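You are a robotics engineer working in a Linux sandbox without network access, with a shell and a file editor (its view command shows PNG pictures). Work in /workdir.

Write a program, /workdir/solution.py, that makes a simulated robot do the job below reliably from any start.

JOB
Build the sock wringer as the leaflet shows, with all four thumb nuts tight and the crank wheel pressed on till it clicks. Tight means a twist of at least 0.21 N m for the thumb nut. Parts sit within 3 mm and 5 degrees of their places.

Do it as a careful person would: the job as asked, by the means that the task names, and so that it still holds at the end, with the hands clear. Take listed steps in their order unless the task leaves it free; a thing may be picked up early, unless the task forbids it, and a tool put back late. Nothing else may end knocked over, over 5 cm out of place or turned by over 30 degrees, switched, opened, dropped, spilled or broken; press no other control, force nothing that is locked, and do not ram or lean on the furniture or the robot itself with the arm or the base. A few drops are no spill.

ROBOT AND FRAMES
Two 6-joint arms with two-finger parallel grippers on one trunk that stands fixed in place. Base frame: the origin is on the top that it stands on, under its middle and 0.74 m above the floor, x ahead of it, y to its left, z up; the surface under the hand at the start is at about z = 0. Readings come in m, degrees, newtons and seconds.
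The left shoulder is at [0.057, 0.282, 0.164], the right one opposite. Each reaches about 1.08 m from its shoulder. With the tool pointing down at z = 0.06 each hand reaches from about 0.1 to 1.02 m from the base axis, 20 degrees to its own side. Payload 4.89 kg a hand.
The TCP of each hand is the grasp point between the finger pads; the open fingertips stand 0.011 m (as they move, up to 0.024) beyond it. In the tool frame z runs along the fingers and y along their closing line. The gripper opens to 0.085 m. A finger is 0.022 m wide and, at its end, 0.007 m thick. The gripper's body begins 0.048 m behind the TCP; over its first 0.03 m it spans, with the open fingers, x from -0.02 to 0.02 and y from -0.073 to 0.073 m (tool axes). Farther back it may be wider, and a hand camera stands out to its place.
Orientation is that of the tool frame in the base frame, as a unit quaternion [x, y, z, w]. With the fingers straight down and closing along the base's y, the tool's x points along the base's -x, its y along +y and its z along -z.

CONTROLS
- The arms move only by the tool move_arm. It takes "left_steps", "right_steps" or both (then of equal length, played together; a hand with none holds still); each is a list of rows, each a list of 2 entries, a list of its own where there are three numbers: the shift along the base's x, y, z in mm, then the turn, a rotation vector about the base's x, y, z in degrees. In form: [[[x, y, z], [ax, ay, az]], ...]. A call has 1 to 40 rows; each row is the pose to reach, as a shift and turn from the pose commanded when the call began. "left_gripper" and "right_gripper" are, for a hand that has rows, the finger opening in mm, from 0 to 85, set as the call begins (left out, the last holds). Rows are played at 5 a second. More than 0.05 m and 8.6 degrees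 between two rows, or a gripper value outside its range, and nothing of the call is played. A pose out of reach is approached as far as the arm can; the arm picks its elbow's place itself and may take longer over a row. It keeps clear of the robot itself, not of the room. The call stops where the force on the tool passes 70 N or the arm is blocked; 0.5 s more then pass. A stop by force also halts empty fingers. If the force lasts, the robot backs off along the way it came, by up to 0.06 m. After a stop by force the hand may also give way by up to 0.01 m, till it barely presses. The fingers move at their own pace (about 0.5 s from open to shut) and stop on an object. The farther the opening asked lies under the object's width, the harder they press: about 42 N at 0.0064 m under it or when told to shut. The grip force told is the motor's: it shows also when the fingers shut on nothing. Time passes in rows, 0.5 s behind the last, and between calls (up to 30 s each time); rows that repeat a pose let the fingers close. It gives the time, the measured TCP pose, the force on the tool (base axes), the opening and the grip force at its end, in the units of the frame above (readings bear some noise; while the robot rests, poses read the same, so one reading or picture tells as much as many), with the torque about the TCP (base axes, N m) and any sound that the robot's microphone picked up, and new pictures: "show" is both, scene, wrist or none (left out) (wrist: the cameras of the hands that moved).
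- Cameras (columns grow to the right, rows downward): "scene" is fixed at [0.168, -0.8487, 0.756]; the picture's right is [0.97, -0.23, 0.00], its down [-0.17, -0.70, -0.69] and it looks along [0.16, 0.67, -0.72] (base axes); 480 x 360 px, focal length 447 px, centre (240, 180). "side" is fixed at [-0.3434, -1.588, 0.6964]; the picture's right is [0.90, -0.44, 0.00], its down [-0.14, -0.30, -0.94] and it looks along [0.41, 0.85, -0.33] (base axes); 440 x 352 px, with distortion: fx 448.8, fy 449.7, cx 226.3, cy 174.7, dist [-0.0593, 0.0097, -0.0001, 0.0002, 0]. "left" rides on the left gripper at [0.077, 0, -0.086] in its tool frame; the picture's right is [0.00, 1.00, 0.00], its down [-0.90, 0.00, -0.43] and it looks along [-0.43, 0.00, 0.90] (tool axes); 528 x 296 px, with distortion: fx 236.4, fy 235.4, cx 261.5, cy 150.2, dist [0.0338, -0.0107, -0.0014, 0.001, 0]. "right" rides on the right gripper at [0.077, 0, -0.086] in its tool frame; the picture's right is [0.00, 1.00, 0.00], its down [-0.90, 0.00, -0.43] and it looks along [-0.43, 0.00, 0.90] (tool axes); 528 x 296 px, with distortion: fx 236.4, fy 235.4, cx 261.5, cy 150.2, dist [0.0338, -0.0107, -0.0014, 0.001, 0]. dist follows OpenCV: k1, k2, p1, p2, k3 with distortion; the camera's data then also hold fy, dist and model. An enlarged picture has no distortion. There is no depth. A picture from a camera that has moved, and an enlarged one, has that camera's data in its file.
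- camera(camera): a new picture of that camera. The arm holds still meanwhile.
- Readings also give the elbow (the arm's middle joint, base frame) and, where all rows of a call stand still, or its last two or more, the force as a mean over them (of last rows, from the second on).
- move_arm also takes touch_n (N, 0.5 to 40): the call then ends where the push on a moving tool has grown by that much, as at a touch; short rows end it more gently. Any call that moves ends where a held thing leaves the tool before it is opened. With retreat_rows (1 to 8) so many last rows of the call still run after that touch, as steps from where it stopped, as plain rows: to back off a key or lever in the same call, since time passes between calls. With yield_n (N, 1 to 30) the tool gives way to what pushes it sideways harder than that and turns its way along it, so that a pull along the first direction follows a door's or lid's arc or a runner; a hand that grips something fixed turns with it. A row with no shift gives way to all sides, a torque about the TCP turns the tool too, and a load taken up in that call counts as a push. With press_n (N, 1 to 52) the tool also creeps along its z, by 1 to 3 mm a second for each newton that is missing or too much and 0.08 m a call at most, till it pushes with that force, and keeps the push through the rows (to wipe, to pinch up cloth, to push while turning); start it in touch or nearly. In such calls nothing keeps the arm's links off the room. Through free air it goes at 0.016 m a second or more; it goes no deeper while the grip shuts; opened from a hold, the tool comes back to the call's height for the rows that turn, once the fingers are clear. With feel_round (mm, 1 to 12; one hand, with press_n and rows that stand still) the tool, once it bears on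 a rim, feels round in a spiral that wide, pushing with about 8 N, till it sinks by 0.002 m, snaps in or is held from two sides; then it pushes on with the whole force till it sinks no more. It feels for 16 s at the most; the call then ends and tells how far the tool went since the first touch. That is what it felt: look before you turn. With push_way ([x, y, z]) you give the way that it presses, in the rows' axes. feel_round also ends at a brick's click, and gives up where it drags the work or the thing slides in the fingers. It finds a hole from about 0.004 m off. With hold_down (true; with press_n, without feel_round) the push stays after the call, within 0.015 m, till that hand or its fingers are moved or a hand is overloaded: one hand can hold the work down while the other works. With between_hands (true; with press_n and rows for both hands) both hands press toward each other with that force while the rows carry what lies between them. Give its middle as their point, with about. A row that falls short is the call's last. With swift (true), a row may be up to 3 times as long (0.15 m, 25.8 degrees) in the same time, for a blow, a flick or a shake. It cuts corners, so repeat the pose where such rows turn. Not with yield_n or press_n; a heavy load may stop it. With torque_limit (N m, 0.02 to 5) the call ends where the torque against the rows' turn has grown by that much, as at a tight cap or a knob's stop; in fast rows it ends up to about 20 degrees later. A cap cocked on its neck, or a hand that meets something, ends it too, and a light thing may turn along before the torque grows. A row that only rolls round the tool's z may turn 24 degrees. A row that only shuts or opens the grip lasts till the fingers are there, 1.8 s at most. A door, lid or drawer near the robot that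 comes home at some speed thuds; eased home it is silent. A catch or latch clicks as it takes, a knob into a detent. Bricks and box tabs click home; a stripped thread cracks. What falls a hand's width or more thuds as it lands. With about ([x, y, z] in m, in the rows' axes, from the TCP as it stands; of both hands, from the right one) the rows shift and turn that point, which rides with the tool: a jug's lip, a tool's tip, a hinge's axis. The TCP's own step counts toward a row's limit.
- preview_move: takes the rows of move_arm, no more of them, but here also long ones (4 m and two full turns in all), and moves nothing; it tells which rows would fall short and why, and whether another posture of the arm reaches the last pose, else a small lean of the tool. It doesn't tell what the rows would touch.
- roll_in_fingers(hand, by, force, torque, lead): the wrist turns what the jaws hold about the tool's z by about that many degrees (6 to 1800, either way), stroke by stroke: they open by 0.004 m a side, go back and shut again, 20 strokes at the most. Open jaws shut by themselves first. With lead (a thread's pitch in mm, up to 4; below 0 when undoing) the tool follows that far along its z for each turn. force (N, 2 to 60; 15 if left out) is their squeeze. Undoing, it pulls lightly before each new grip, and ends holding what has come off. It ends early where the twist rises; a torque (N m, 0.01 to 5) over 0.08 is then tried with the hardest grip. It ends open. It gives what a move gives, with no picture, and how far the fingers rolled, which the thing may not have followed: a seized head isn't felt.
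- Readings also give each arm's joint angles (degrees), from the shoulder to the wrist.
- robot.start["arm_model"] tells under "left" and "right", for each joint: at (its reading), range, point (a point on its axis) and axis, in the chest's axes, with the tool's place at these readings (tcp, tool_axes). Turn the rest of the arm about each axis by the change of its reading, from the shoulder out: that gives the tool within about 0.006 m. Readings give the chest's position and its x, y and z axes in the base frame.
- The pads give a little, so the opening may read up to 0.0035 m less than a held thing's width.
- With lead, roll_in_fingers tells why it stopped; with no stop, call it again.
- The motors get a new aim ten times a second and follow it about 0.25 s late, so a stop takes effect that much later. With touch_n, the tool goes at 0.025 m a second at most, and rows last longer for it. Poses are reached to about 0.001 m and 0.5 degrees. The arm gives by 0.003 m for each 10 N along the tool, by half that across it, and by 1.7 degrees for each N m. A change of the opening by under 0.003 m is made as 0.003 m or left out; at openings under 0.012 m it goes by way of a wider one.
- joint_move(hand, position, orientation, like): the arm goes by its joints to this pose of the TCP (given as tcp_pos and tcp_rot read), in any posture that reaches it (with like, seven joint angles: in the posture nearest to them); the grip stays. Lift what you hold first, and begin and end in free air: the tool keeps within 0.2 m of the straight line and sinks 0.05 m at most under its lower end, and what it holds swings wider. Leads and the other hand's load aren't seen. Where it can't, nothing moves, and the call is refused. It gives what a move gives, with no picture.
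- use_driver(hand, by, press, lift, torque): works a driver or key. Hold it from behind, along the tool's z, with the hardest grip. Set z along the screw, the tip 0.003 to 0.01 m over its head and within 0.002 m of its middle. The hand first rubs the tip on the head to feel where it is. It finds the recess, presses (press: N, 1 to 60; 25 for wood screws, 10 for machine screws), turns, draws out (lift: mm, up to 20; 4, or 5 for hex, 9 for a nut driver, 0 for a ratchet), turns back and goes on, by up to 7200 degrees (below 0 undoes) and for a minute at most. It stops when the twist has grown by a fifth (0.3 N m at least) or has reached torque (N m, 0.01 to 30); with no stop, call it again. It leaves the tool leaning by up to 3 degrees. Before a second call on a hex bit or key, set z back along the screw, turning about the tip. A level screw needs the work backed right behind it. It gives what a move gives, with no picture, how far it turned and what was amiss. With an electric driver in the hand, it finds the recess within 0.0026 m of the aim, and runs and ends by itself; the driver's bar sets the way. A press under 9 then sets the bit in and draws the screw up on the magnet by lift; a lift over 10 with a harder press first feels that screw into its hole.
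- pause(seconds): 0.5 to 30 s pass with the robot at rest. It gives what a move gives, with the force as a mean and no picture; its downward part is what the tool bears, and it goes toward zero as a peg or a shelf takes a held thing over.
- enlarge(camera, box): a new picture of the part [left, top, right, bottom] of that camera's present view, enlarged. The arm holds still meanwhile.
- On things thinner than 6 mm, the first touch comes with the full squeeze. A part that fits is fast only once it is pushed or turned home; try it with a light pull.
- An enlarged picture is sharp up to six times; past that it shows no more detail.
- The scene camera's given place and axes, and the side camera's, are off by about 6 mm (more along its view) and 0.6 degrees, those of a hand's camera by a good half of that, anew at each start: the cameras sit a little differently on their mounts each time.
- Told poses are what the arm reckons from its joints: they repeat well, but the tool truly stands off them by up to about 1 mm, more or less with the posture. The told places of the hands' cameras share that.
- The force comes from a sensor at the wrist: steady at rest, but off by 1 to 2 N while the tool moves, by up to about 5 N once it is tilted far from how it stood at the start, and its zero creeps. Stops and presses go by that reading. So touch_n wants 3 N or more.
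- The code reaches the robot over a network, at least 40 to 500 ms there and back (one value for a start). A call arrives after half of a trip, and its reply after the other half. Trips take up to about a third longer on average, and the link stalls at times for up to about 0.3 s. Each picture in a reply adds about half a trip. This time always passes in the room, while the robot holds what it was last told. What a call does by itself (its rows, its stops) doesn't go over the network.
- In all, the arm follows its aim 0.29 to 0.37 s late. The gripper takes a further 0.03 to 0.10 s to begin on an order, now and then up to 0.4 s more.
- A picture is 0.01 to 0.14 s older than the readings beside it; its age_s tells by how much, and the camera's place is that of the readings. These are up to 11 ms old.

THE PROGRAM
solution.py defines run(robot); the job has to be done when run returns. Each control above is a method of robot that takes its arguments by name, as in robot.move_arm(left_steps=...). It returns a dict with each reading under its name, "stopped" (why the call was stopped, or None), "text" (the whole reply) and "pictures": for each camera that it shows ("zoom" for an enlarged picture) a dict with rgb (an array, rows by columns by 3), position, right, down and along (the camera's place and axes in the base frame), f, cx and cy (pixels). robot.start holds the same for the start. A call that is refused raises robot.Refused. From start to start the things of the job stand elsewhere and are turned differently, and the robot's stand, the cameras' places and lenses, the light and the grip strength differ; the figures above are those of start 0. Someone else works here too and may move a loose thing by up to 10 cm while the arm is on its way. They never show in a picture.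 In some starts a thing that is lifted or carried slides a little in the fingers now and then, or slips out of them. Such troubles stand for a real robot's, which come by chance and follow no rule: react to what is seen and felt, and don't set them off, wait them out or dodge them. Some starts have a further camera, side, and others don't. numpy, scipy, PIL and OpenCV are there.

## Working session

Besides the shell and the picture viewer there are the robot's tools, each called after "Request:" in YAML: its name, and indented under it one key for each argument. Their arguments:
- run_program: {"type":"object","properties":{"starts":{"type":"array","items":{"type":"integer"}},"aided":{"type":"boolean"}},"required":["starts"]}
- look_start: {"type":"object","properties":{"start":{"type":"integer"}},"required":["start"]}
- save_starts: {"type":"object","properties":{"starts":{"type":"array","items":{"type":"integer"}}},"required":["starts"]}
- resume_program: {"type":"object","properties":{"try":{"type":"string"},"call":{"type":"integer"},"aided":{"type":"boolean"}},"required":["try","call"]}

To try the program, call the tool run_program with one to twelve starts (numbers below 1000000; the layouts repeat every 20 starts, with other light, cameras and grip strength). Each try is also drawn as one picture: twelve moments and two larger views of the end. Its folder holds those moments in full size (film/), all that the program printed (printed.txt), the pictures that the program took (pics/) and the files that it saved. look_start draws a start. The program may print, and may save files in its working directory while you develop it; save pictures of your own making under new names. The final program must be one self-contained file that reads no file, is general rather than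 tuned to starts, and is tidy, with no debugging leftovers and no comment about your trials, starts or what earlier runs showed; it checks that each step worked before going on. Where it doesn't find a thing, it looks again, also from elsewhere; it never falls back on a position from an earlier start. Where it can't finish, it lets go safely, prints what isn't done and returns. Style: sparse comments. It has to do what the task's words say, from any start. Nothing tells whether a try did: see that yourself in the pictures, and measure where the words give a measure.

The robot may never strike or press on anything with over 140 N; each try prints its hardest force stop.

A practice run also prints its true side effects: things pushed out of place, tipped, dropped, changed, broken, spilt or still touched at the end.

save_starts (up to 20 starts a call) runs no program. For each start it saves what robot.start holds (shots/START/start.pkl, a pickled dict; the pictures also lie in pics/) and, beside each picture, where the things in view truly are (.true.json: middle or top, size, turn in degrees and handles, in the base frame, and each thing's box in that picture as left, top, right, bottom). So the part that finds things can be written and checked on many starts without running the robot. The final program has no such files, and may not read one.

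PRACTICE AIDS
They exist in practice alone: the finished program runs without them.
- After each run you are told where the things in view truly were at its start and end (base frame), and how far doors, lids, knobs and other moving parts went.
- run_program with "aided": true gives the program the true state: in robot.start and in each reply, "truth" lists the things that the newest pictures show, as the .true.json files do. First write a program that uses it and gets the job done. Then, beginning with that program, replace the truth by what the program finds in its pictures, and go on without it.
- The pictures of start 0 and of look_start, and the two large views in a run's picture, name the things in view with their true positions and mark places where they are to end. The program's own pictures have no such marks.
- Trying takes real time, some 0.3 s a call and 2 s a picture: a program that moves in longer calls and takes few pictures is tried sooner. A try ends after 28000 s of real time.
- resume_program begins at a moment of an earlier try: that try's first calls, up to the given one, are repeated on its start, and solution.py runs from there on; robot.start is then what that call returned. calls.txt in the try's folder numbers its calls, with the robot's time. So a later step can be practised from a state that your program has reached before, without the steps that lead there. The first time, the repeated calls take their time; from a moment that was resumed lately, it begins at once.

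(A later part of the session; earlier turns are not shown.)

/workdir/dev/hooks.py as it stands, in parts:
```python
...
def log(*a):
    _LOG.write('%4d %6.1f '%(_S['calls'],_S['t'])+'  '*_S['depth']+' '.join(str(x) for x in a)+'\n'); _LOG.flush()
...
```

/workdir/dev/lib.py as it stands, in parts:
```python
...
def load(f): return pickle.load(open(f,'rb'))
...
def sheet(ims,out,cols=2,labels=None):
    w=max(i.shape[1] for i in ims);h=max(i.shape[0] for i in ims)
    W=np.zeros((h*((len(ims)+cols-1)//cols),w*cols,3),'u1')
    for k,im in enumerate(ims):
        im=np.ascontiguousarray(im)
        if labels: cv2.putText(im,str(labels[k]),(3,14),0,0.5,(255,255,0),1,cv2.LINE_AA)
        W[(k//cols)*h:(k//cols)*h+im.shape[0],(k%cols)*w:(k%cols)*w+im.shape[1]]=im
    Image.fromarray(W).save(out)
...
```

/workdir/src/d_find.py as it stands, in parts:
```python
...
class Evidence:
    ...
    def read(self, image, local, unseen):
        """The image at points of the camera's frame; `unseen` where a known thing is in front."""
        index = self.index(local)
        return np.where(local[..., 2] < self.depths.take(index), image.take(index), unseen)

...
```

Request:
run_program:
  starts: [88,90,94,96,99,82,101,105,107,118]

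```text
start 88: the program ran to its end; ended at 1992 s after 778 calls; force stops 0; side effects: none; picture: runs/036_start88/film.png
truly, at the start (base frame, m): wringer base middle [0.368, -0.097, 0.069], turned 69.0 degrees; bearing block middle [0.453, 0.321, 0.027], turned -97.0 degrees; rubber spring middle [0.301, 0.317, 0.016], turned 118.0 degrees; bearing block middle [0.417, 0.227, 0.027], turned 83.0 degrees; rubber spring middle [0.493, 0.254, 0.016], turned 164.0 degrees; bearing block middle [0.445, 0.178, 0.027], turned -90.0 degrees; rubber spring middle [0.483, 0.071, 0.008], turned 144.0 degrees; bearing block middle [0.422, 0.081, 0.027], turned 139.0 degrees; rubber spring middle [0.279, 0.118, 0.016], turned -90.0 degrees; keeper plate middle [0.322, 0.235, 0.013], turned -104.0 degrees; keeper plate middle [0.345, 0.145, 0.013], turned 0.0 degrees; lower roller middle [0.222, -0.375, 0.026], turned -180.0 degrees; drive roller middle [0.29, -0.383, 0.026], turned -180.0 degrees; top bridge middle [0.378, -0.375, 0.019], turned -90.0 degrees; drip tray middle [0.477, -0.335, 0.013], turned -90.0 degrees; thumb nut middle [0.241, 0.287, 0.016], turned 66.0 degrees
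truly, at the end (base frame, m): wringer base middle [0.367, -0.097, 0.069], turned 69.0 degrees; bearing block middle [0.338, -0.172, 0.034], turned -111.0 degrees; rubber spring middle [0.311, -0.162, 0.108], turned 64.0 degrees; bearing block middle [0.396, -0.023, 0.034], turned 69.0 degrees; rubber spring middle [0.423, -0.034, 0.108], turned 78.0 degrees; bearing block middle [0.397, -0.022, 0.071], turned -111.0 degrees; rubber spring middle [0.365, -0.182, 0.108], turned -175.0 degrees; bearing block middle [0.338, -0.172, 0.071], turned 69.0 degrees; rubber spring middle [0.368, -0.012, 0.108], turned -141.0 degrees; keeper plate middle [0.338, -0.172, 0.095], turned -111.0 degrees; keeper plate middle [0.396, -0.022, 0.095], turned -111.0 degrees; lower roller middle [0.367, -0.097, 0.046], turned -21.0 degrees; drive roller middle [0.37, -0.091, 0.083], turned 159.0 degrees; top bridge middle [0.367, -0.098, 0.127], turned -111.0 degrees; drip tray middle [0.367, -0.098, 0.021], turned -111.0 degrees; thumb nut middle [0.311, -0.161, 0.133], turned -22.0 degrees
calls 778 sim 1992 real 4131 cpu 208

start 90: the program ran to its end; ended at 2308 s after 1066 calls; force stops 0; side effects: none; picture: runs/036_start90/film.png
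truly, at the start (base frame, m): wringer base middle [0.399, -0.151, 0.069], turned -99.0 degrees; bearing block middle [0.44, 0.205, 0.027], turned -5.0 degrees; rubber spring middle [0.489, 0.036, 0.016], turned -20.0 degrees; bearing block middle [0.435, 0.276, 0.027], turned 100.0 degrees; rubber spring middle [0.279, 0.184, 0.016], turned -90.0 degrees; bearing block middle [0.445, 0.128, 0.027], turned -90.0 degrees; rubber spring middle [0.279, 0.126, 0.016], turned -90.0 degrees; bearing block middle [0.403, 0.037, 0.027], turned -175.0 degrees; rubber spring middle [0.279, 0.068, 0.016], turned -90.0 degrees; keeper plate middle [0.369, 0.2, 0.013], turned 137.0 degrees; keeper plate middle [0.345, 0.095, 0.013], turned 0.0 degrees; lower roller middle [0.222, -0.425, 0.026], turned 180.0 degrees; drive roller middle [0.29, -0.433, 0.026], turned 180.0 degrees; top bridge middle [0.378, -0.425, 0.019], turned -90.0 degrees; drip tray middle [0.477, -0.385, 0.013], turned -90.0 degrees; thumb nut middle [0.226, 0.279, 0.016], turned 79.0 degrees
truly, at the end (base frame, m): wringer base middle [0.398, -0.152, 0.069], turned -100.0 degrees; bearing block middle [0.412, -0.073, 0.071], turned 80.0 degrees; rubber spring middle [0.44, -0.078, 0.108], turned -76.0 degrees; bearing block middle [0.384, -0.231, 0.071], turned 80.0 degrees; rubber spring middle [0.413, -0.236, 0.108], turned -117.0 degrees; bearing block middle [0.412, -0.073, 0.034], turned -100.0 degrees; rubber spring middle [0.356, -0.226, 0.108], turned -120.0 degrees; bearing block middle [0.385, -0.23, 0.034], turned 80.0 degrees; rubber spring middle [0.383, -0.068, 0.108], turned -145.0 degrees; keeper plate middle [0.385, -0.231, 0.095], turned 80.0 degrees; keeper plate middle [0.412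, -0.073, 0.095], turned -100.0 degrees; lower roller middle [0.399, -0.152, 0.046], turned 170.0 degrees; drive roller middle [0.399, -0.145, 0.083], turned 170.0 degrees; top bridge middle [0.398, -0.152, 0.127], turned -100.0 degrees; drip tray middle [0.399, -0.153, 0.021], turned -100.0 degrees; thumb nut middle [0.356, -0.226, 0.133], turned -38.0 degrees
845 s: the part slipped out of the fingers
1856 s: the part slipped out of the fingers
2010 s: the part slipped out of the fingers
calls 1066 sim 2308 real 4613 cpu 421

start 94: the program ran to its end; ended at 2111 s after 918 calls; force stops 0; side effects: none; picture: runs/036_start94/film.png
truly, at the start (base frame, m): wringer base middle [0.345, -0.03, 0.069], turned -90.0 degrees; bearing block middle [0.464, 0.364, 0.027], turned 120.0 degrees; rubber spring middle [0.4, 0.389, 0.008], turned -5.0 degrees; bearing block middle [0.445, 0.282, 0.027], turned -90.0 degrees; rubber spring middle [0.285, 0.333, 0.016], turned 173.0 degrees; bearing block middle [0.445, 0.228, 0.027], turned -90.0 degrees; rubber spring middle [0.405, 0.114, 0.008], turned 1.0 degrees; bearing block middle [0.445, 0.174, 0.027], turned -90.0 degrees; rubber spring middle [0.33, 0.278, 0.016], turned 176.0 degrees; keeper plate middle [0.371, 0.341, 0.013], turned -95.0 degrees; keeper plate middle [0.345, 0.195, 0.013], turned 0.0 degrees; lower roller middle [0.222, -0.325, 0.026], turned -180.0 degrees; drive roller middle [0.29, -0.333, 0.026], turned -180.0 degrees; top bridge middle [0.378, -0.325, 0.019], turned -90.0 degrees; drip tray middle [0.477, -0.285, 0.013], turned -90.0 degrees; thumb nut middle [0.236, 0.366, 0.016], turned 17.0 degrees
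truly, at the end (base frame, m): wringer base middle [0.344, -0.033, 0.069], turned -90.0 degrees; bearing block middle [0.344, -0.113, 0.071], turned 90.0 degrees; rubber spring middle [0.373, -0.113, 0.108], turned -140.0 degrees; bearing block middle [0.344, 0.047, 0.034], turned -90.0 degrees; rubber spring middle [0.315, 0.047, 0.108], turned 158.0 degrees; bearing block middle [0.343, -0.113, 0.034], turned -90.0 degrees; rubber spring middle [0.315, -0.113, 0.108], turned 128.0 degrees; bearing block middle [0.344, 0.047, 0.071], turned -90.0 degrees; rubber spring middle [0.373, 0.048, 0.108], turned 146.0 degrees; keeper plate middle [0.344, -0.112, 0.095], turned -90.0 degrees; keeper plate middle [0.344, 0.047, 0.095], turned -90.0 degrees; lower roller middle [0.344, -0.032, 0.046], turned 0.0 degrees; drive roller middle [0.344, -0.025, 0.083], turned 0.0 degrees; top bridge middle [0.344, -0.032, 0.127], turned -90.0 degrees; drip tray middle [0.344, -0.033, 0.021], turned -90.0 degrees; thumb nut middle [0.373, -0.113, 0.133], turned -20.0 degrees
calls 918 sim 2111 real 4166 cpu 271

start 96: the program ran to its end; ended at 1950 s after 957 calls; force stops 0; side effects: none; picture: runs/036_start96/film.png
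truly, at the start (base frame, m): wringer base middle [0.345, -0.13, 0.069], turned -90.0 degrees; bearing block middle [0.336, 0.203, 0.027], turned 104.0 degrees; rubber spring middle [0.437, 0.041, 0.016], turned 59.0 degrees; bearing block middle [0.342, 0.0, 0.009], turned 100.0 degrees; rubber spring middle [0.418, 0.142, 0.016], turned -115.0 degrees; bearing block middle [0.508, 0.192, 0.025], turned 110.0 degrees; rubber spring middle [0.446, 0.298, 0.008], turned -172.0 degrees; bearing block middle [0.445, 0.074, 0.027], turned -90.0 degrees; rubber spring middle [0.478, 0.037, 0.016], turned 62.0 degrees; keeper plate middle [0.358, 0.289, 0.012], turned 153.0 degrees; keeper plate middle [0.345, 0.095, 0.013], turned 0.0 degrees; lower roller middle [0.222, -0.425, 0.026], turned 180.0 degrees; drive roller middle [0.29, -0.433, 0.026], turned 180.0 degrees; top bridge middle [0.378, -0.425, 0.019], turned -90.0 degrees; drip tray middle [0.507, -0.44, 0.013], turned 102.0 degrees; thumb nut middle [0.223, 0.245, 0.016], turned -90.0 degrees
truly, at the end (base frame, m): wringer base middle [0.344, -0.13, 0.069], turned -90.0 degrees; bearing block middle [0.345, -0.21, 0.034], turned 90.0 degrees; rubber spring middle [0.373, -0.05, 0.108], turned 0.0 degrees; bearing block middle [0.345, -0.21, 0.071], turned -90.0 degrees; rubber spring middle [0.374, -0.21, 0.108], turned -130.0 degrees; bearing block middle [0.344, -0.049, 0.071], turned 90.0 degrees; rubber spring middle [0.315, -0.21, 0.108], turned -154.0 degrees; bearing block middle [0.344, -0.05, 0.034], turned -90.0 degrees; rubber spring middle [0.315, -0.05, 0.108], turned 4.0 degrees; keeper plate middle [0.344, -0.21, 0.095], turned 90.0 degrees; keeper plate middle [0.344, -0.049, 0.095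], turned -90.0 degrees; lower roller middle [0.344, -0.13, 0.046], turned 0.0 degrees; drive roller middle [0.345, -0.122, 0.083], turned -179.0 degrees; top bridge middle [0.345, -0.13, 0.127], turned -90.0 degrees; drip tray middle [0.344, -0.13, 0.021], turned -90.0 degrees; thumb nut middle [0.373, -0.21, 0.133], turned -141.0 degrees
229 s: no way to take the lower roller was found
449 s: the block was not gripped
1739 s: the nut is not where it was
1799 s: the nut is not where it was
1860 s: the nut is not where it was
1950 s: the nut is not where it was
ABORT
calls 957 sim 1950 real 3674 cpu 291

start 99: the program ran to its end; ended at 2151 s after 843 calls; force stops 0; side effects: none; picture: runs/036_start99/film.png
truly, at the start (base frame, m): wringer base middle [0.345, -0.038, 0.069], turned -93.0 degrees; bearing block middle [0.489, 0.362, 0.027], turned -140.0 degrees; rubber spring middle [0.274, 0.376, 0.016], turned -28.0 degrees; bearing block middle [0.38, 0.272, 0.027], turned 178.0 degrees; rubber spring middle [0.432, 0.134, 0.016], turned 136.0 degrees; bearing block middle [0.445, 0.228, 0.027], turned -90.0 degrees; rubber spring middle [0.329, 0.265, 0.016], turned -20.0 degrees; bearing block middle [0.445, 0.174, 0.027], turned -90.0 degrees; rubber spring middle [0.274, 0.339, 0.016], turned 116.0 degrees; keeper plate middle [0.391, 0.345, 0.013], turned -102.0 degrees; keeper plate middle [0.345, 0.195, 0.013], turned 0.0 degrees; lower roller middle [0.222, -0.325, 0.026], turned 180.0 degrees; drive roller middle [0.29, -0.333, 0.026], turned 180.0 degrees; top bridge middle [0.378, -0.303, 0.019], turned -90.0 degrees; drip tray middle [0.501, -0.333, 0.013], turned 110.0 degrees; thumb nut middle [0.171, 0.371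, 0.008], turned -169.0 degrees
truly, at the end (base frame, m): wringer base middle [0.344, -0.041, 0.069], turned -93.0 degrees; bearing block middle [0.348, 0.04, 0.071], turned -93.0 degrees; rubber spring middle [0.311, -0.119, 0.108], turned -92.0 degrees; bearing block middle [0.34, -0.121, 0.071], turned -93.0 degrees; rubber spring middle [0.369, -0.122, 0.108], turned 88.0 degrees; bearing block middle [0.339, -0.12, 0.034], turned -93.0 degrees; rubber spring middle [0.376, 0.038, 0.108], turned -54.0 degrees; bearing block middle [0.347, 0.04, 0.034], turned -93.0 degrees; rubber spring middle [0.318, 0.041, 0.108], turned 112.0 degrees; keeper plate middle [0.341, -0.12, 0.095], turned -93.0 degrees; keeper plate middle [0.347, 0.04, 0.095], turned -93.0 degrees; lower roller middle [0.344, -0.04, 0.046], turned 177.0 degrees; drive roller middle [0.344, -0.032, 0.083], turned -3.0 degrees; top bridge middle [0.344, -0.041, 0.127], turned -93.0 degrees; drip tray middle [0.344, -0.041, 0.021], turned -93.0 degrees; thumb nut middle [0.369, -0.122, 0.133], turned -19.0 degrees
564 s: the plate was not gripped
calls 843 sim 2151 real 4360 cpu 260

start 82: the program ran to its end; ended at 2114 s after 932 calls; force stops 0; side effects: none; picture: runs/036_start82/film.png
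truly, at the start (base frame, m): wringer base middle [0.396, -0.067, 0.069], turned 90.0 degrees; bearing block middle [0.39, 0.393, 0.025], turned 160.0 degrees; rubber spring middle [0.318, 0.378, 0.016], turned -180.0 degrees; bearing block middle [0.464, 0.407, 0.009], turned -79.0 degrees; rubber spring middle [0.432, 0.263, 0.016], turned -10.0 degrees; bearing block middle [0.445, 0.228, 0.027], turned -90.0 degrees; rubber spring middle [0.353, 0.261, 0.016], turned 102.0 degrees; bearing block middle [0.421, 0.147, 0.027], turned -42.0 degrees; rubber spring middle [0.306, 0.245, 0.016], turned 141.0 degrees; keeper plate middle [0.311, 0.333, 0.013], turned -72.0 degrees; keeper plate middle [0.345, 0.195, 0.013], turned 0.0 degrees; lower roller middle [0.222, -0.325, 0.026], turned 180.0 degrees; drive roller middle [0.29, -0.333, 0.026], turned 180.0 degrees; top bridge middle [0.378, -0.325, 0.019], turned -90.0 degrees; drip tray middle [0.509, -0.316, 0.013], turned -10.0 degrees; thumb nut middle [0.228, 0.356, 0.016], turned 26.0 degrees
truly, at the end (base frame, m): wringer base middle [0.395, -0.071, 0.069], turned 90.0 degrees; bearing block middle [0.395, 0.009, 0.071], turned 89.0 degrees; rubber spring middle [0.366, -0.151, 0.108], turned 115.0 degrees; bearing block middle [0.395, -0.152, 0.071], turned 90.0 degrees; rubber spring middle [0.367, 0.009, 0.108], turned -90.0 degrees; bearing block middle [0.396, 0.009, 0.034], turned -90.0 degrees; rubber spring middle [0.424, 0.008, 0.108], turned 59.0 degrees; bearing block middle [0.396, -0.152, 0.034], turned -90.0 degrees; rubber spring middle [0.424, -0.151, 0.108], turned 112.0 degrees; keeper plate middle [0.396, 0.009, 0.095], turned -91.0 degrees; keeper plate middle [0.395, -0.152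, 0.095], turned -90.0 degrees; lower roller middle [0.395, -0.071, 0.046], turned 0.0 degrees; drive roller middle [0.395, -0.064, 0.083], turned 180.0 degrees; top bridge middle [0.395, -0.072, 0.127], turned -90.0 degrees; drip tray middle [0.395, -0.071, 0.021], turned 90.0 degrees; thumb nut middle [0.366, -0.151, 0.133], turned -53.0 degrees
1166 s: the part slipped out of the fingers
1230 s: the nut was not gripped
calls 932 sim 2114 real 4368 cpu 232

start 101: the program ran to its end; ended at 2239 s after 929 calls; force stops 0; side effects: none; picture: runs/036_start101/film.png
truly, at the start (base frame, m): wringer base middle [0.389, -0.146, 0.069], turned 89.0 degrees; bearing block middle [0.425, 0.279, 0.027], turned -128.0 degrees; rubber spring middle [0.293, 0.136, 0.016], turned -120.0 degrees; bearing block middle [0.457, 0.195, 0.027], turned -68.0 degrees; rubber spring middle [0.294, 0.186, 0.016], turned 93.0 degrees; bearing block middle [0.413, 0.132, 0.027], turned 106.0 degrees; rubber spring middle [0.362, 0.293, 0.008], turned -178.0 degrees; bearing block middle [0.445, 0.074, 0.027], turned -90.0 degrees; rubber spring middle [0.33, 0.012, 0.008], turned 8.0 degrees; keeper plate middle [0.319, 0.264, 0.013], turned -5.0 degrees; keeper plate middle [0.345, 0.095, 0.013], turned 0.0 degrees; lower roller middle [0.222, -0.425, 0.026], turned -180.0 degrees; drive roller middle [0.29, -0.433, 0.026], turned -180.0 degrees; top bridge middle [0.378, -0.425, 0.019], turned -90.0 degrees; drip tray middle [0.477, -0.385, 0.013], turned -90.0 degrees; thumb nut middle [0.05, 0.129, 0.008], turned 19.0 degrees
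truly, at the end (base frame, m): wringer base middle [0.388, -0.146, 0.069], turned 89.0 degrees; bearing block middle [0.387, -0.226, 0.071], turned -91.0 degrees; rubber spring middle [0.36, -0.065, 0.108], turned -176.0 degrees; bearing block middle [0.39, -0.066, 0.071], turned -91.0 degrees; rubber spring middle [0.419, -0.066, 0.108], turned 63.0 degrees; bearing block middle [0.387, -0.226, 0.034], turned 89.0 degrees; rubber spring middle [0.415, -0.226, 0.108], turned 112.0 degrees; bearing block middle [0.39, -0.066, 0.034], turned -91.0 degrees; rubber spring middle [0.357, -0.225, 0.108], turned 66.0 degrees; keeper plate middle [0.386, -0.226, 0.095], turned -91.0 degrees; keeper plate middle [0.389, -0.066, 0.095], turned -91.0 degrees; lower roller middle [0.388, -0.146, 0.046], turned -1.0 degrees; drive roller middle [0.388, -0.137, 0.083], turned 179.0 degrees; top bridge middle [0.389, -0.146, 0.127], turned -91.0 degrees; drip tray middle [0.388, -0.146, 0.021], turned -91.0 degrees; thumb nut middle [0.357, -0.225, 0.133], turned 11.0 degrees
calls 929 sim 2239 real 4550 cpu 246

start 105: the program ran to its end; ended at 1891 s after 871 calls; force stops 0; side effects: none; picture: runs/036_start105/film.png
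truly, at the start (base frame, m): wringer base middle [0.345, -0.13, 0.069], turned -90.0 degrees; bearing block middle [0.445, 0.236, 0.027], turned -90.0 degrees; rubber spring middle [0.325, 0.161, 0.016], turned -154.0 degrees; bearing block middle [0.396, 0.18, 0.027], turned -96.0 degrees; rubber spring middle [0.362, 0.221, 0.016], turned -149.0 degrees; bearing block middle [0.443, 0.117, 0.027], turned 77.0 degrees; rubber spring middle [0.325, 0.213, 0.016], turned -85.0 degrees; bearing block middle [0.469, 0.031, 0.027], turned -132.0 degrees; rubber spring middle [0.273, 0.236, 0.016], turned -104.0 degrees; keeper plate middle [0.395, 0.286, 0.012], turned 115.0 degrees; keeper plate middle [0.345, 0.095, 0.013], turned 0.0 degrees; lower roller middle [0.222, -0.425, 0.026], turned 180.0 degrees; drive roller middle [0.29, -0.433, 0.026], turned 180.0 degrees; top bridge middle [0.378, -0.425, 0.019], turned -90.0 degrees; drip tray middle [0.477, -0.385, 0.013], turned -90.0 degrees; thumb nut middle [0.049, 0.215, 0.008], turned 7.0 degrees
truly, at the end (base frame, m): wringer base middle [0.344, -0.133, 0.069], turned -90.0 degrees; bearing block middle [0.344, -0.054, 0.034], turned -90.0 degrees; rubber spring middle [0.315, -0.054, 0.108], turned 144.0 degrees; bearing block middle [0.344, -0.053, 0.071], turned -91.0 degrees; rubber spring middle [0.373, -0.053, 0.108], turned 149.0 degrees; bearing block middle [0.343, -0.214, 0.071], turned 90.0 degrees; rubber spring middle [0.372, -0.214, 0.108], turned -115.0 degrees; bearing block middle [0.343, -0.214, 0.034], turned -90.0 degrees; rubber spring middle [0.315, -0.214, 0.108], turned -119.0 degrees; keeper plate middle [0.343, -0.213, 0.095], turned 90.0 degrees; keeper plate middle [0.344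, -0.054, 0.095], turned -90.0 degrees; lower roller middle [0.343, -0.134, 0.046], turned 0.0 degrees; drive roller middle [0.343, -0.125, 0.083], turned 180.0 degrees; top bridge middle [0.344, -0.133, 0.127], turned -90.0 degrees; drip tray middle [0.344, -0.133, 0.021], turned -90.0 degrees; thumb nut middle [0.314, -0.213, 0.133], turned 12.0 degrees
764 s: the bridge was not gripped
calls 871 sim 1891 real 4093 cpu 233

start 107: the program ran to its end; ended at 2102 s after 849 calls; force stops 0; side effects: none; picture: runs/036_start107/film.png
truly, at the start (base frame, m): wringer base middle [0.394, -0.117, 0.069], turned -116.0 degrees; bearing block middle [0.492, 0.253, 0.027], turned 74.0 degrees; rubber spring middle [0.279, 0.242, 0.016], turned -90.0 degrees; bearing block middle [0.41, 0.192, 0.027], turned 86.0 degrees; rubber spring middle [0.279, 0.184, 0.016], turned -90.0 degrees; bearing block middle [0.417, 0.131, 0.027], turned -71.0 degrees; rubber spring middle [0.423, 0.25, 0.016], turned -101.0 degrees; bearing block middle [0.445, 0.074, 0.027], turned -90.0 degrees; rubber spring middle [0.402, 0.041, 0.016], turned -161.0 degrees; keeper plate middle [0.252, 0.29, 0.01], turned 78.0 degrees; keeper plate middle [0.345, 0.095, 0.013], turned 0.0 degrees; lower roller middle [0.222, -0.425, 0.026], turned 180.0 degrees; drive roller middle [0.29, -0.433, 0.026], turned 180.0 degrees; top bridge middle [0.378, -0.425, 0.019], turned -90.0 degrees; drip tray middle [0.477, -0.385, 0.013], turned -90.0 degrees; thumb nut middle [0.234, 0.232, 0.016], turned 103.0 degrees
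truly, at the end (base frame, m): wringer base middle [0.393, -0.117, 0.069], turned -116.0 degrees; bearing block middle [0.428, -0.045, 0.034], turned 64.0 degrees; rubber spring middle [0.384, -0.202, 0.108], turned -130.0 degrees; bearing block middle [0.358, -0.19, 0.034], turned 64.0 degrees; rubber spring middle [0.454, -0.057, 0.108], turned -125.0 degrees; bearing block middle [0.358, -0.189, 0.071], turned -116.0 degrees; bearing block middle [0.427, -0.045, 0.071], turned -116.0 degrees; rubber spring middle [0.332, -0.177, 0.108], turned 172.0 degrees; keeper plate middle [0.358, -0.188, 0.095], turned -116.0 degrees; keeper plate middle [0.427, -0.044, 0.095], turned -116.0 degrees; lower roller middle [0.394, -0.117, 0.046], turned 154.0 degrees; drive roller middle [0.396, -0.11, 0.083], turned 154.0 degrees; top bridge middle [0.393, -0.118, 0.127], turned 65.0 degrees; drip tray middle [0.393, -0.117, 0.021], turned -116.0 degrees; thumb nut middle [0.332, -0.176, 0.133], turned -8.0 degrees; thumb nut middle [0.453, -0.057, 0.133], turned -109.0 degrees
722 s: the spring was not gripped
1460 s: the part slipped out of the fingers
calls 849 sim 2102 real 4189 cpu 244

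start 118: the program ran to its end; ended at 2478 s after 925 calls; force stops 0; side effects: none; picture: runs/036_start118/film.png
truly, at the start (base frame, m): wringer base middle [0.344, -0.135, 0.069], turned -86.0 degrees; bearing block middle [0.445, 0.236, 0.027], turned -90.0 degrees; rubber spring middle [0.291, 0.291, 0.011], turned 101.0 degrees; bearing block middle [0.462, 0.182, 0.027], turned -107.0 degrees; rubber spring middle [0.369, 0.294, 0.008], turned -178.0 degrees; bearing block middle [0.445, 0.128, 0.027], turned -90.0 degrees; rubber spring middle [0.31, 0.213, 0.016], turned -151.0 degrees; bearing block middle [0.429, 0.054, 0.027], turned -55.0 degrees; rubber spring middle [0.304, 0.175, 0.016], turned 131.0 degrees; keeper plate middle [0.345, 0.215, 0.013], turned 0.0 degrees; keeper plate middle [0.345, 0.095, 0.013], turned 0.0 degrees; lower roller middle [0.222, -0.425, 0.026], turned 180.0 degrees; drive roller middle [0.29, -0.433, 0.026], turned 180.0 degrees; top bridge middle [0.378, -0.425, 0.019], turned -90.0 degrees; drip tray middle [0.477, -0.385, 0.013], turned -90.0 degrees; thumb nut middle [0.223, 0.245, 0.016], turned -90.0 degrees
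truly, at the end (base frame, m): wringer base middle [0.343, -0.134, 0.069], turned -87.0 degrees; bearing block middle [0.339, -0.055, 0.034], turned -87.0 degrees; rubber spring middle [0.376, -0.213, 0.108], turned 112.0 degrees; bearing block middle [0.339, -0.055, 0.071], turned -87.0 degrees; rubber spring middle [0.319, -0.216, 0.108], turned 130.0 degrees; bearing block middle [0.347, -0.215, 0.071], turned -87.0 degrees; rubber spring middle [0.368, -0.053, 0.108], turned 167.0 degrees; bearing block middle [0.347, -0.215, 0.034], turned -87.0 degrees; rubber spring middle [0.31, -0.056, 0.108], turned 119.0 degrees; keeper plate middle [0.348, -0.215, 0.095], turned -87.0 degrees; keeper plate middle [0.339, -0.055, 0.095], turned -86.0 degrees; lower roller middle [0.343, -0.135, 0.046], turned 3.0 degrees; drive roller middle [0.342, -0.126, 0.083], turned 3.0 degrees; top bridge middle [0.343, -0.135, 0.127], turned -87.0 degrees; drip tray middle [0.343, -0.134, 0.021], turned -87.0 degrees; thumb nut middle [0.368, -0.053, 0.133], turned -80.0 degrees
2205 s: the crank is not where it was
2294 s: the crank is not where it was
2387 s: the crank is not where it was
2476 s: the crank is not where it was
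ABORT
calls 925 sim 2476 real 4365 cpu 408
```

```bash
cd /workdir; pkill -f 'free -m' ; awk '/Mem/{if(min==""||$7<min)min=$7}END{print "min avail",min}' /tmp/mem.log; cat > dev/sum.sh <<'E'
#!/bin/bash
for d in /workdir/runs/$1_*; do
 echo "== $(basename $d) torque stops: $(grep -c 'twist at the wrist rose' $d/log.txt) heard: $(grep -o 'heard: [a-z ,]*' $d/log.txt | sort | uniq -c | tr -s ' \n' ' ')"
 grep -E " END (drive|lower|crank|tray)" $d/log.txt | sed -E 's/^ *[0-9]+ +[0-9.]+ END //; s/ r\[.*//' | tr -s ' \n' ' '; echo
done
E
chmod +x dev/sum.sh; dev/sum.sh 036; cat > dev/ends.py <<'E'
exec(open('/workdir/dev/lib.py').read())
ims=[];lab=[]
for r in sorted(glob.glob(f'runs/{sys.argv[1]}_*')):
    run=os.path.basename(r); fs=sorted(glob.glob(r+'/v/*.pkl'))
    if not fs: continue
    d=load(fs[-1])
    if d['why']!='_f': continue
    im=cv2.imdecode(d['png'],1); im=(255*(im/255.)**0.8).astype('u1')
    ims.append(cv2.resize(im,(520,380),interpolation=cv2.INTER_AREA)); lab.append(run)
sheet(ims,'pics/ends.png',3,lab)
E
python3 dev/ends.py 036
```

```text
min avail 1091
== 036_start101 torque stops: 4 heard:  1 heard: snap 
drive roller 0.81 d[ 0.19 -1.44 -3.87] lower roller 0.95 d[ 0.16 -0.35 -0.34] tray 0.94 d[-0.18 -0.82 0.07] crank 0.78 d[-1.03 -1.22 -3.63] 
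== 036_start105 torque stops: 4 heard:  1 heard: snap 
drive roller 0.81 d[-0.26 -0.41 0.59] lower roller 0.98 d[ 0.17 -0.73 0.37] tray 0.95 d[-0.52 -0.35 -0.24] crank 0.81 d[-1.03 -0.54 -0.97] 
== 036_start107 torque stops: 4 heard:  1 heard: snap 1 heard: thud 
drive roller 0.73 d[-2.71 0.35 -0.02] lower roller 0.96 d[ 0.76 -0.39 -0.72] tray 0.96 d[ 1.14 -0.39 3.29] crank 0.78 d[ 1.16 2.7 -4.88] 
== 036_start118 torque stops: 4 heard: 

== 036_start82 torque stops: 4 heard:  1 heard: snap 
drive roller 0.83 d[ 0.16 -1.06 -0.07] lower roller 0.96 d[-0.48 -0.25 -0.28] tray 0.95 d[-0.96 0.15 -0.48] crank 0.84 d[-0.33 -1.87 -0.85] 
== 036_start88 torque stops: 4 heard:  1 heard: snap 
drive roller 0.88 d[-5.5 -0.44 0.31] lower roller 0.98 d[ 0.77 0.55 -0.38] tray 0.97 d[ 0.47 0.16 -0.26] crank 0.85 d[-0.17 0.94 -1.28] 
== 036_start90 torque stops: 4 heard:  1 heard: snap 3 heard: thud 
drive roller 0.86 d[-1.44 0.24 -0.14] lower roller 0.93 d[ 0.74 -0.96 -0.38] tray 0.93 d[-0.07 -0.23 0.02] crank 0.78 d[-0.15 0.17 -3.08] 
== 036_start94 torque stops: 4 heard:  1 heard: snap 
drive roller 0.89 d[ 0.31 -0.2 -0.61] lower roller 0.93 d[-0.16 -0.53 -0.53] tray 0.94 d[-0.33 0.19 -0.27] crank 0.79 d[-0.42 -1.48 -2.38] 
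== 036_start96 torque stops: 3 heard: 

== 036_start99 torque stops: 4 heard:  1 heard: snap 
drive roller 0.84 d[ 0.46 0.44 -0.46] lower roller 0.96 d[ 0.62 0.16 -0.39] tray 0.97 d[ 0.43 0.19 -0.21] crank 0.84 d[ 0.84 -0.5 -1.07] 
```

View /workdir/pics/ends.png

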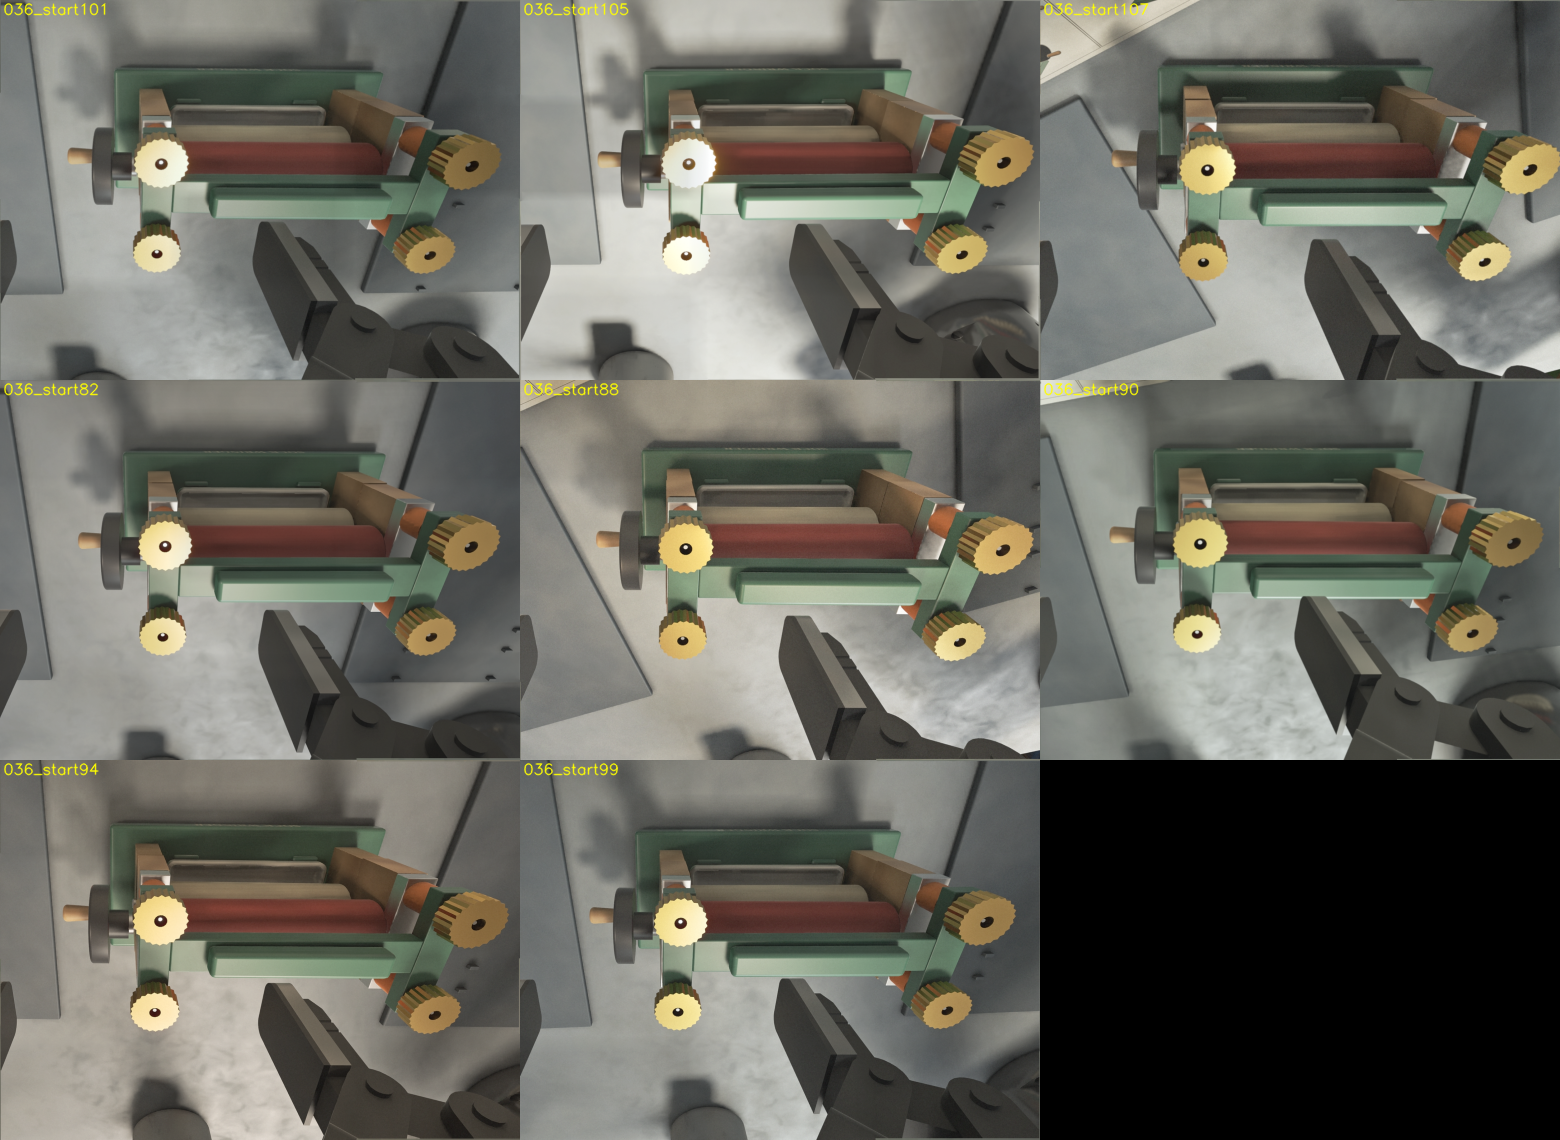

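```bash
cd /workdir && cat dev/lg.sh; awk '$2>1640 && $2<1870' runs/036_start96/log.txt | grep -v "^ *[0-9]* *[0-9.]* *fit \|crank_effort" | cut -c1-210 | head -70
```

```text
#!/bin/bash
# lg.sh RUN [pattern] : the log without tracebacks
grep -v 'text: stops so far\|^ *File\|^    [a-z~^ ]*[~^]\|^    [a-z]\|^$' /workdir/runs/$1*/log.txt | sed 's/ypr//g; s/  */ /g; s/\[ /[/g; s/ \]/]/g' | cut -c1-${W:-220}
 812 1671.5     > roll_in_fingers right 0 {'hand': 'right', 'by': 1800, 'force': 15, 'torque': 0.3, 'lead': 1} p [ 372.7 -210.4  154.6] F [0.6, -0.4, 0.7] M [0.06, 0.09, 0.01] o 0.0412 0.1 | 
 812 1671.5       text: fingers rolled: 900.0 / strokes: 6
 814 1707.3     > roll_in_fingers right 0 {'hand': 'right', 'by': 1800, 'force': 15, 'torque': 0.3, 'lead': 1} p [ 373.4 -209.8  154.3] F [0.4, 0.4, 0.4] M [-0.05, 0.07, 0.02] o 0.0412 0.1 | the twist at the wr
 814 1707.3       text: fingers rolled: 227.0 / strokes: 4
 815 1708.6     > move_arm right 3 {'right_gripper': 40.0} p [ 373.4 -209.8  154.3] F [0.1, -0.4, 0.4] M [0.06, 0.03, 0.01] o 0.0412 0.1 | 
 816 1711.0 == checkpoint 816
 816 1711.0 advance nut ..
 816 1711.0   choose -> [nut[ 72.9 261.5   7.5] ypr[ 0. -0. -0.], Move(left w28 o40 rel40 drop0 cost2.67 final lean15 at [ 317.2 -210.3  133.5] ypr[-164.7    0.     0. ])] 1.8s
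 816 1711.0   approach nut[ 72.9 261.5   7.5] ypr[ 0. -0. -0.] Move(left w28 o40 rel40 drop0 cost2.67 final lean15 at [ 317.2 -210.3  133.5] ypr[-164.7    0.     0. ]) ..
 818 1720.2     > move_arm left 15 {'left_gripper': 40.0} p [181.2 284.3 193.5] F [1.1, 0.7, 0.0] M [-0.11, 0.18, 0.0] o 0.0405 0.1 | 
 818 1720.2       text: left hand out of reach, approached as far as the arm can: row 13 (row 13: the arm would meet the robot's body; short by 0.03 m and 4.0 degrees)
 818 1720.2     !! travel left [151.6 276.9 160.8] ypr[ -75.    0. -180.] a pose was out of reach
 824 1726.9     refine inspect nut [121, 122] Fit(0.72/0.94 n168 [ 73.1 261.7   8.6] ypr[ 0.1  0.9 -2.1]) d[0.29 0.17 1.14] r[-2.05  0.95  0.08]
 824 1726.9     inspect -> True 0.3s
 824 1726.9     choose -> [nut[ 73.1 262.8   7.5] ypr[-0.  0.  0.], Move(left w28 o40 rel40 drop0 cost2.79 final lean15 at [ 317.2 -210.3  133.5] ypr[-164.7    0.     0. ])] 1.8s
 825 1726.9     preview left hand would fall short: row 4 (row 4: the arm would meet the robot's body; short by 0.005 m and 0.0 degrees; no clear posture reaches the last pose from here; it does with the tool t
 825 1726.9     choose -> [nut[ 73.1 262.8   7.5] ypr[-0.  0.  0.], Move(left w28 o40 rel40 drop0 cost2.95 final lean30 at [ 317.2 -210.3  133.5] ypr[75.3  0.   0. ])] 1.9s
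 829 1739.3     refine inspect nut [121, 122, 123] Fit(0.57/0.94 n236 [ 73.1 261.7   8.6] ypr[ 0.   0.9 -1.9]) d[ 0.02 -1.1   1.12] r[-1.91  0.93  0.04]
 829 1739.3     locate nut [121, 122, 123] 4.3s Fit(0.57/0.96 n234 [ 73.2 261.7   8.7] ypr[-49.5  -0.9  -1.8])
 829 1739.3     inspect -> False 4.7s
 829 1739.3     !! approach Failure the nut is not where it was
 829 1739.3   !! advance Failure the nut is not where it was
 829 1739.3 recover
 838 1753.8   examine .
 845 1765.0     !! travel left [115.2 355.4 321.7] ypr[ 176.2   -7.9 -158.3] a pose is out of reach
 857 1773.5     detect nut [125, 126, 127] 0.9s [Fit(0.72/0.81 n234 [ 72.3 260.7   8.6] ypr[-2.   1.2 -1.1])]
 857 1773.5 == checkpoint 857
 857 1773.5 advance nut ..
 857 1773.5   choose -> [nut[ 72.7 260.9   7.5] ypr[-0.  0. -0.], Move(left w28 o40 rel40 drop0 cost2.62 final lean15 at [ 316.7 -210.1  133.5] ypr[-164.7   -0.    -0. ])] 1.8s
 857 1773.5   approach nut[ 72.7 260.9   7.5] ypr[-0.  0. -0.] Move(left w28 o40 rel40 drop0 cost2.62 final lean15 at [ 316.7 -210.1  133.5] ypr[-164.7   -0.    -0. ]) ..
 858 1780.2     > move_arm left 17 {'left_gripper': 40.0} p [138.9 260.5 213.2] F [1.0, -0.1, 0.9] M [0.0, 0.13, 0.04] o 0.04 0.0 | 
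 858 1780.2       text: left hand out of reach, approached as far as the arm can: row 12 (row 12: the arm would meet the robot's body; short by 0.009 m and 5.0 degrees)
 858 1780.2     !! travel left [151.4 276.2 160.8] ypr[-75.   0. 180.] a pose was out of reach
 864 1786.9     refine inspect nut [128, 129] Fit(0.73/0.95 n169 [ 73.2 261.4   9.4] ypr[-20.   -0.2  -2.3]) d[0.46 0.59 1.89] r[ -2.33   0.21 -20.01]
 864 1786.9     inspect -> True 0.3s
 864 1786.9     choose -> [nut[ 73.  263.    7.5] ypr[-0.  0. -0.], Move(left w28 o40 rel40 drop0 cost2.82 final lean15 at [ 316.7 -210.1  133.5] ypr[-164.7   -0.    -0. ])] 1.8s
 865 1786.9     preview left hand would fall short: row 4 (row 4: the arm would meet the robot's body; short by 0.006 m and 0.0 degrees; no clear posture reaches the last pose from here; it does with the tool t
 865 1786.9     choose -> [nut[ 73.  263.    7.5] ypr[-0.  0. -0.], Move(left w28 o40 rel40 drop0 cost2.97 final lean30 at [ 316.7 -210.1  133.5] ypr[75.3 -0.   0. ])] 1.8s
 869 1799.3     refine inspect nut [128, 129, 130] Fit(0.56/0.96 n245 [ 73.2 261.4   9.4] ypr[-20.1  -0.2  -2.2]) d[ 0.23 -1.61  1.92] r[ -2.24   0.23 -20.11]
 869 1799.3     locate nut [128, 129, 130] 4.5s Fit(0.58/0.95 n234 [ 73.1 261.5   9.4] ypr[ 6.8  1.2 -1.4])
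 869 1799.3     inspect -> False 5.0s
 869 1799.3     !! approach Failure the nut is not where it was
 869 1799.3   !! advance Failure the nut is not where it was
 869 1799.3 recover
 878 1814.0   examine .
 885 1825.3     !! travel left [115.  354.7 321.7] ypr[ 176.2   -7.9 -158.3] a pose is out of reach
 897 1833.8     detect nut [132, 133, 134] 0.9s [Fit(0.70/0.83 n233 [ 72.7 261.    8. ] ypr[3.4 1.4 0.1])]
 897 1833.8 == checkpoint 897
 897 1833.8 advance nut ..
 897 1833.8   choose -> [nut[ 73.  261.    7.5] ypr[ 0.  0. -0.], Move(left w28 o40 rel40 drop0 cost2.63 final lean15 at [ 317.  -210.1  133.5] ypr[-164.7   -0.    -0. ])] 1.8s
 897 1833.8   approach nut[ 73.  261.    7.5] ypr[ 0.  0. -0.] Move(left w28 o40 rel40 drop0 cost2.63 final lean15 at [ 317.  -210.1  133.5] ypr[-164.7   -0.    -0. ]) ..
 898 1840.5     > move_arm left 17 {'left_gripper': 40.0} p [139.2 259.4 214.8] F [0.7, -0.5, 0.3] M [0.04, 0.12, 0.05] o 0.04 0.1 | 
 898 1840.5       text: left hand out of reach, approached as far as the arm can: row 12 (row 12: the arm would meet the robot's body; short by 0.01 m and 5.0 degrees)
 898 1840.5     !! travel left [151.8 276.4 160.8] ypr[-75.   0. 180.] a pose was out of reach
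 904 1847.3     refine inspect nut [135, 136] Fit(0.70/0.94 n169 [ 73.1 262.3   8.3] ypr[ 0.2  0.7 -1.5]) d[0.06 1.24 0.76] r[-1.46  0.67  0.23]
 904 1847.3     inspect -> True 0.3s
 904 1847.3     choose -> [nut[ 73.2 263.1   7.5] ypr[ 0.  0. -0.], Move(left w28 o40 rel40 drop0 cost2.84 final lean15 at [ 317.  -210.1  133.5] ypr[-164.7   -0.    -0. ])] 1.9s
 905 1847.3     preview left hand would fall short: row 4 (row 4: the arm would meet the robot's body; short by 0.005 m and 0.0 degrees; no clear posture reaches the last pose from here; it does with the tool t
 905 1847.3     choose -> [nut[ 73.2 263.1   7.5] ypr[ 0.  0. -0.], Move(left w28 o40 rel40 drop0 cost2.97 final lean30 at [ 317.  -210.1  133.5] ypr[75.3 -0.   0. ])] 2.0s
 909 1859.8     refine inspect nut [135, 136, 137] Fit(0.55/0.96 n236 [ 73.1 262.2   8.3] ypr[-0.4  0.6 -1.8]) d[-0.04 -0.94  0.8 ] r[-1.78  0.58 -0.39]
 909 1859.8     locate nut [135, 136, 137] 4.3s Fit(0.56/0.96 n234 [ 73.1 262.2   8.3] ypr[-154.    -1.2    1.2])
 909 1859.8     inspect -> False 4.8s
 909 1859.8     !! approach Failure the nut is not where it was
 909 1859.8   !! advance Failure the nut is not where it was
 909 1859.8 recover
```

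```bash
cd /workdir && grep -n "crank" runs/036_start118/log.txt | grep -v crank_effort | cut -c1-210 | head -40
```

```text
16:  48   56.9 detect crank [4, 5, 6, 7] 52.2s [Fit(0.79/0.77 n164 [ 537.6 -541.7   19.4] ypr[-146.8  -32.9  -16.3])]
523: 763 2110.7 advance crank ..
524: 763 2110.7   choose -> [crank[ 537.1 -540.9   20.7] ypr[-146.8  -32.9  -16.3], Move(right w54 o66 rel66 drop0 cost4.85 stage lean15 at [260. 100.  26.] ypr[-120.    0.    0.])] 9.2s
525: 763 2110.7   approach crank[ 537.1 -540.9   20.7] ypr[-146.8  -32.9  -16.3] Move(right w54 o66 rel66 drop0 cost4.85 stage lean15 at [260. 100.  26.] ypr[-120.    0.    0.]) ..
526: 771 2129.7     refine inspect crank [116, 117] Fit(0.83/0.82 n216 [ 537.1 -541.8   20.5] ypr[-146.6  -33.   -15.9]) d[ 0.06 -0.93 -0.27] r[-0.34 -0.07  0.34]
527: 771 2129.7     fit inspect crank [117] sup 0.84 n109 d[ 0.07 -0.02  0.  ] r[0. 0. 0.]
529: 771 2129.7     choose -> [crank[ 537.1 -541.8   20.7] ypr[-146.6  -33.   -15.9], Move(right w54 o66 rel66 drop0 cost4.85 stage lean15 at [260. 100.  26.] ypr[-120.    0.    0.])] 9.0s
531: 772 2129.7   take crank[ 537.1 -541.8   20.7] ypr[-146.6  -33.   -15.9] Move(right w54 o66 rel66 drop0 cost4.85 stage lean15 at [260. 100.  26.] ypr[-120.    0.    0.])
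535: 785 2162.7     fit check_hold crank [118] sup 0.74 n101 d[0.6  0.55 0.15] r[ 0.12 -0.2   0.06]
540: 790 2178.8 advance crank ..
541: 790 2178.8   choose -> [crank[260. 100.  26.] ypr[-120.    0.    0.], Move(left w54 o66 rel66 drop0 cost3.69 final lean45 at [336.6 -21.7  83. ] ypr[93.5 90.   0. ])] 9.0s
542: 790 2178.8   approach crank[260. 100.  26.] ypr[-120.    0.    0.] Move(left w54 o66 rel66 drop0 cost3.69 final lean45 at [336.6 -21.7  83. ] ypr[93.5 90.   0. ]) ..
543: 799 2205.1     refine inspect crank [119, 120] Fit(0.77/0.35 n205 [260.8 100.3  26.9] ypr[-121.7   -0.5    0.1]) d[0.84 0.26 0.94] r[-0.46  0.2  -1.66]
544: 799 2205.1     fit inspect crank [120] sup 0.63 n100 d[-0.34 -0.45  0.  ] r[-0. -0. -0.]
546: 799 2205.1     !! approach Failure the crank is not where it was
547: 799 2205.1   !! advance Failure the crank is not where it was
557: 833 2251.3     detect crank [122, 123, 124, 125] 30.6s [Fit(0.68/0.61 n413 [260.3 101.3  27.5] ypr[-123.1    0.4   -1.3])]
559: 833 2251.3 advance crank ..
560: 833 2251.3   choose -> [crank[260.6 101.1  26. ] ypr[-122.8    0.    -0. ], Move(left w54 o66 rel66 drop0 cost3.64 final lean45 at [336.8 -22.2  83. ] ypr[ 25.   90.  -68.2])] 8.8s
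561: 833 2251.3   approach crank[260.6 101.1  26. ] ypr[-122.8    0.    -0. ] Move(left w54 o66 rel66 drop0 cost3.64 final lean45 at [336.8 -22.2  83. ] ypr[ 25.   90.  -68.2]) ..
562: 841 2294.5     refine inspect crank [126, 127] Fit(0.68/0.09 n208 [261.2 100.   26.9] ypr[-121.4   -0.5   -0. ]) d[ 0.59 -1.07  0.85] r[-0.39  0.29  1.38]
563: 841 2294.5     locate crank [126, 127] 3.4s Fit(0.68/0.09 n208 [261.2 100.   26.9] ypr[-121.4   -0.5   -0.1])
564: 841 2294.5     fit inspect crank [127] sup 0.61 n101 d[-0.48 -0.54  0.  ] r[-0. -0. -0.]
566: 841 2294.5     !! approach Failure the crank is not where it was
567: 841 2294.5   !! advance Failure the crank is not where it was
577: 875 2343.9     detect crank [129, 130, 131, 132] 33.8s [Fit(0.66/0.61 n412 [260.4 101.1  27.4] ypr[-123.4    0.4   -1.5])]
579: 875 2343.9 advance crank ..
580: 875 2343.9   choose -> [crank[260.6 101.   26. ] ypr[-122.5    0.    -0. ], Move(left w54 o66 rel66 drop0 cost3.64 final lean45 at [336.9 -22.1  83. ] ypr[ 26.7  90.  -66.5])] 9.0s
581: 875 2343.9   approach crank[260.6 101.   26. ] ypr[-122.5    0.    -0. ] Move(left w54 o66 rel66 drop0 cost3.64 final lean45 at [336.9 -22.1  83. ] ypr[ 26.7  90.  -66.5]) ..
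582: 883 2387.0     refine inspect crank [133, 134] Fit(0.74/0.09 n210 [261.1 100.   27.3] ypr[-121.    -0.3    0.5]) d[ 0.52 -0.91  1.26] r[-0.49 -0.3   1.57]
583: 883 2387.0     fit inspect crank [134] sup 0.61 n101 d[-0.14 -0.14  0.  ] r[-0. -0. -0.]
585: 883 2387.0     !! approach Failure the crank is not where it was
586: 883 2387.0   !! advance Failure the crank is not where it was
596: 917 2433.2     detect crank [136, 137, 138, 139] 32.5s [Fit(0.69/0.58 n411 [260.3 101.4  27.8] ypr[-123.8    0.5   -1.8])]
598: 917 2433.2 advance crank ..
599: 917 2433.2   choose -> [crank[260.7 101.2  26. ] ypr[-123.1    0.     0. ], Move(left w54 o66 rel66 drop0 cost3.64 final lean45 at [336.9 -21.9  83. ] ypr[ 30.1  90.  -63.1])] 7.4s
600: 917 2433.2   approach crank[260.7 101.2  26. ] ypr[-123.1    0.     0. ] Move(left w54 o66 rel66 drop0 cost3.64 final lean45 at [336.9 -21.9  83. ] ypr[ 30.1  90.  -63.1]) ..
601: 925 2476.3     refine inspect crank [140, 141] Fit(0.72/0.09 n209 [261.1 100.2  26.9] ypr[-121.1   -0.3    0.4]) d[ 0.42 -1.04  0.87] r[-0.45 -0.18  2.03]
602: 925 2476.3     fit inspect crank [141] sup 0.67 n100 d[-0.33 -0.57  0.  ] r[-0. -0. -0.]
604: 925 2476.3     !! approach Failure the crank is not where it was
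```

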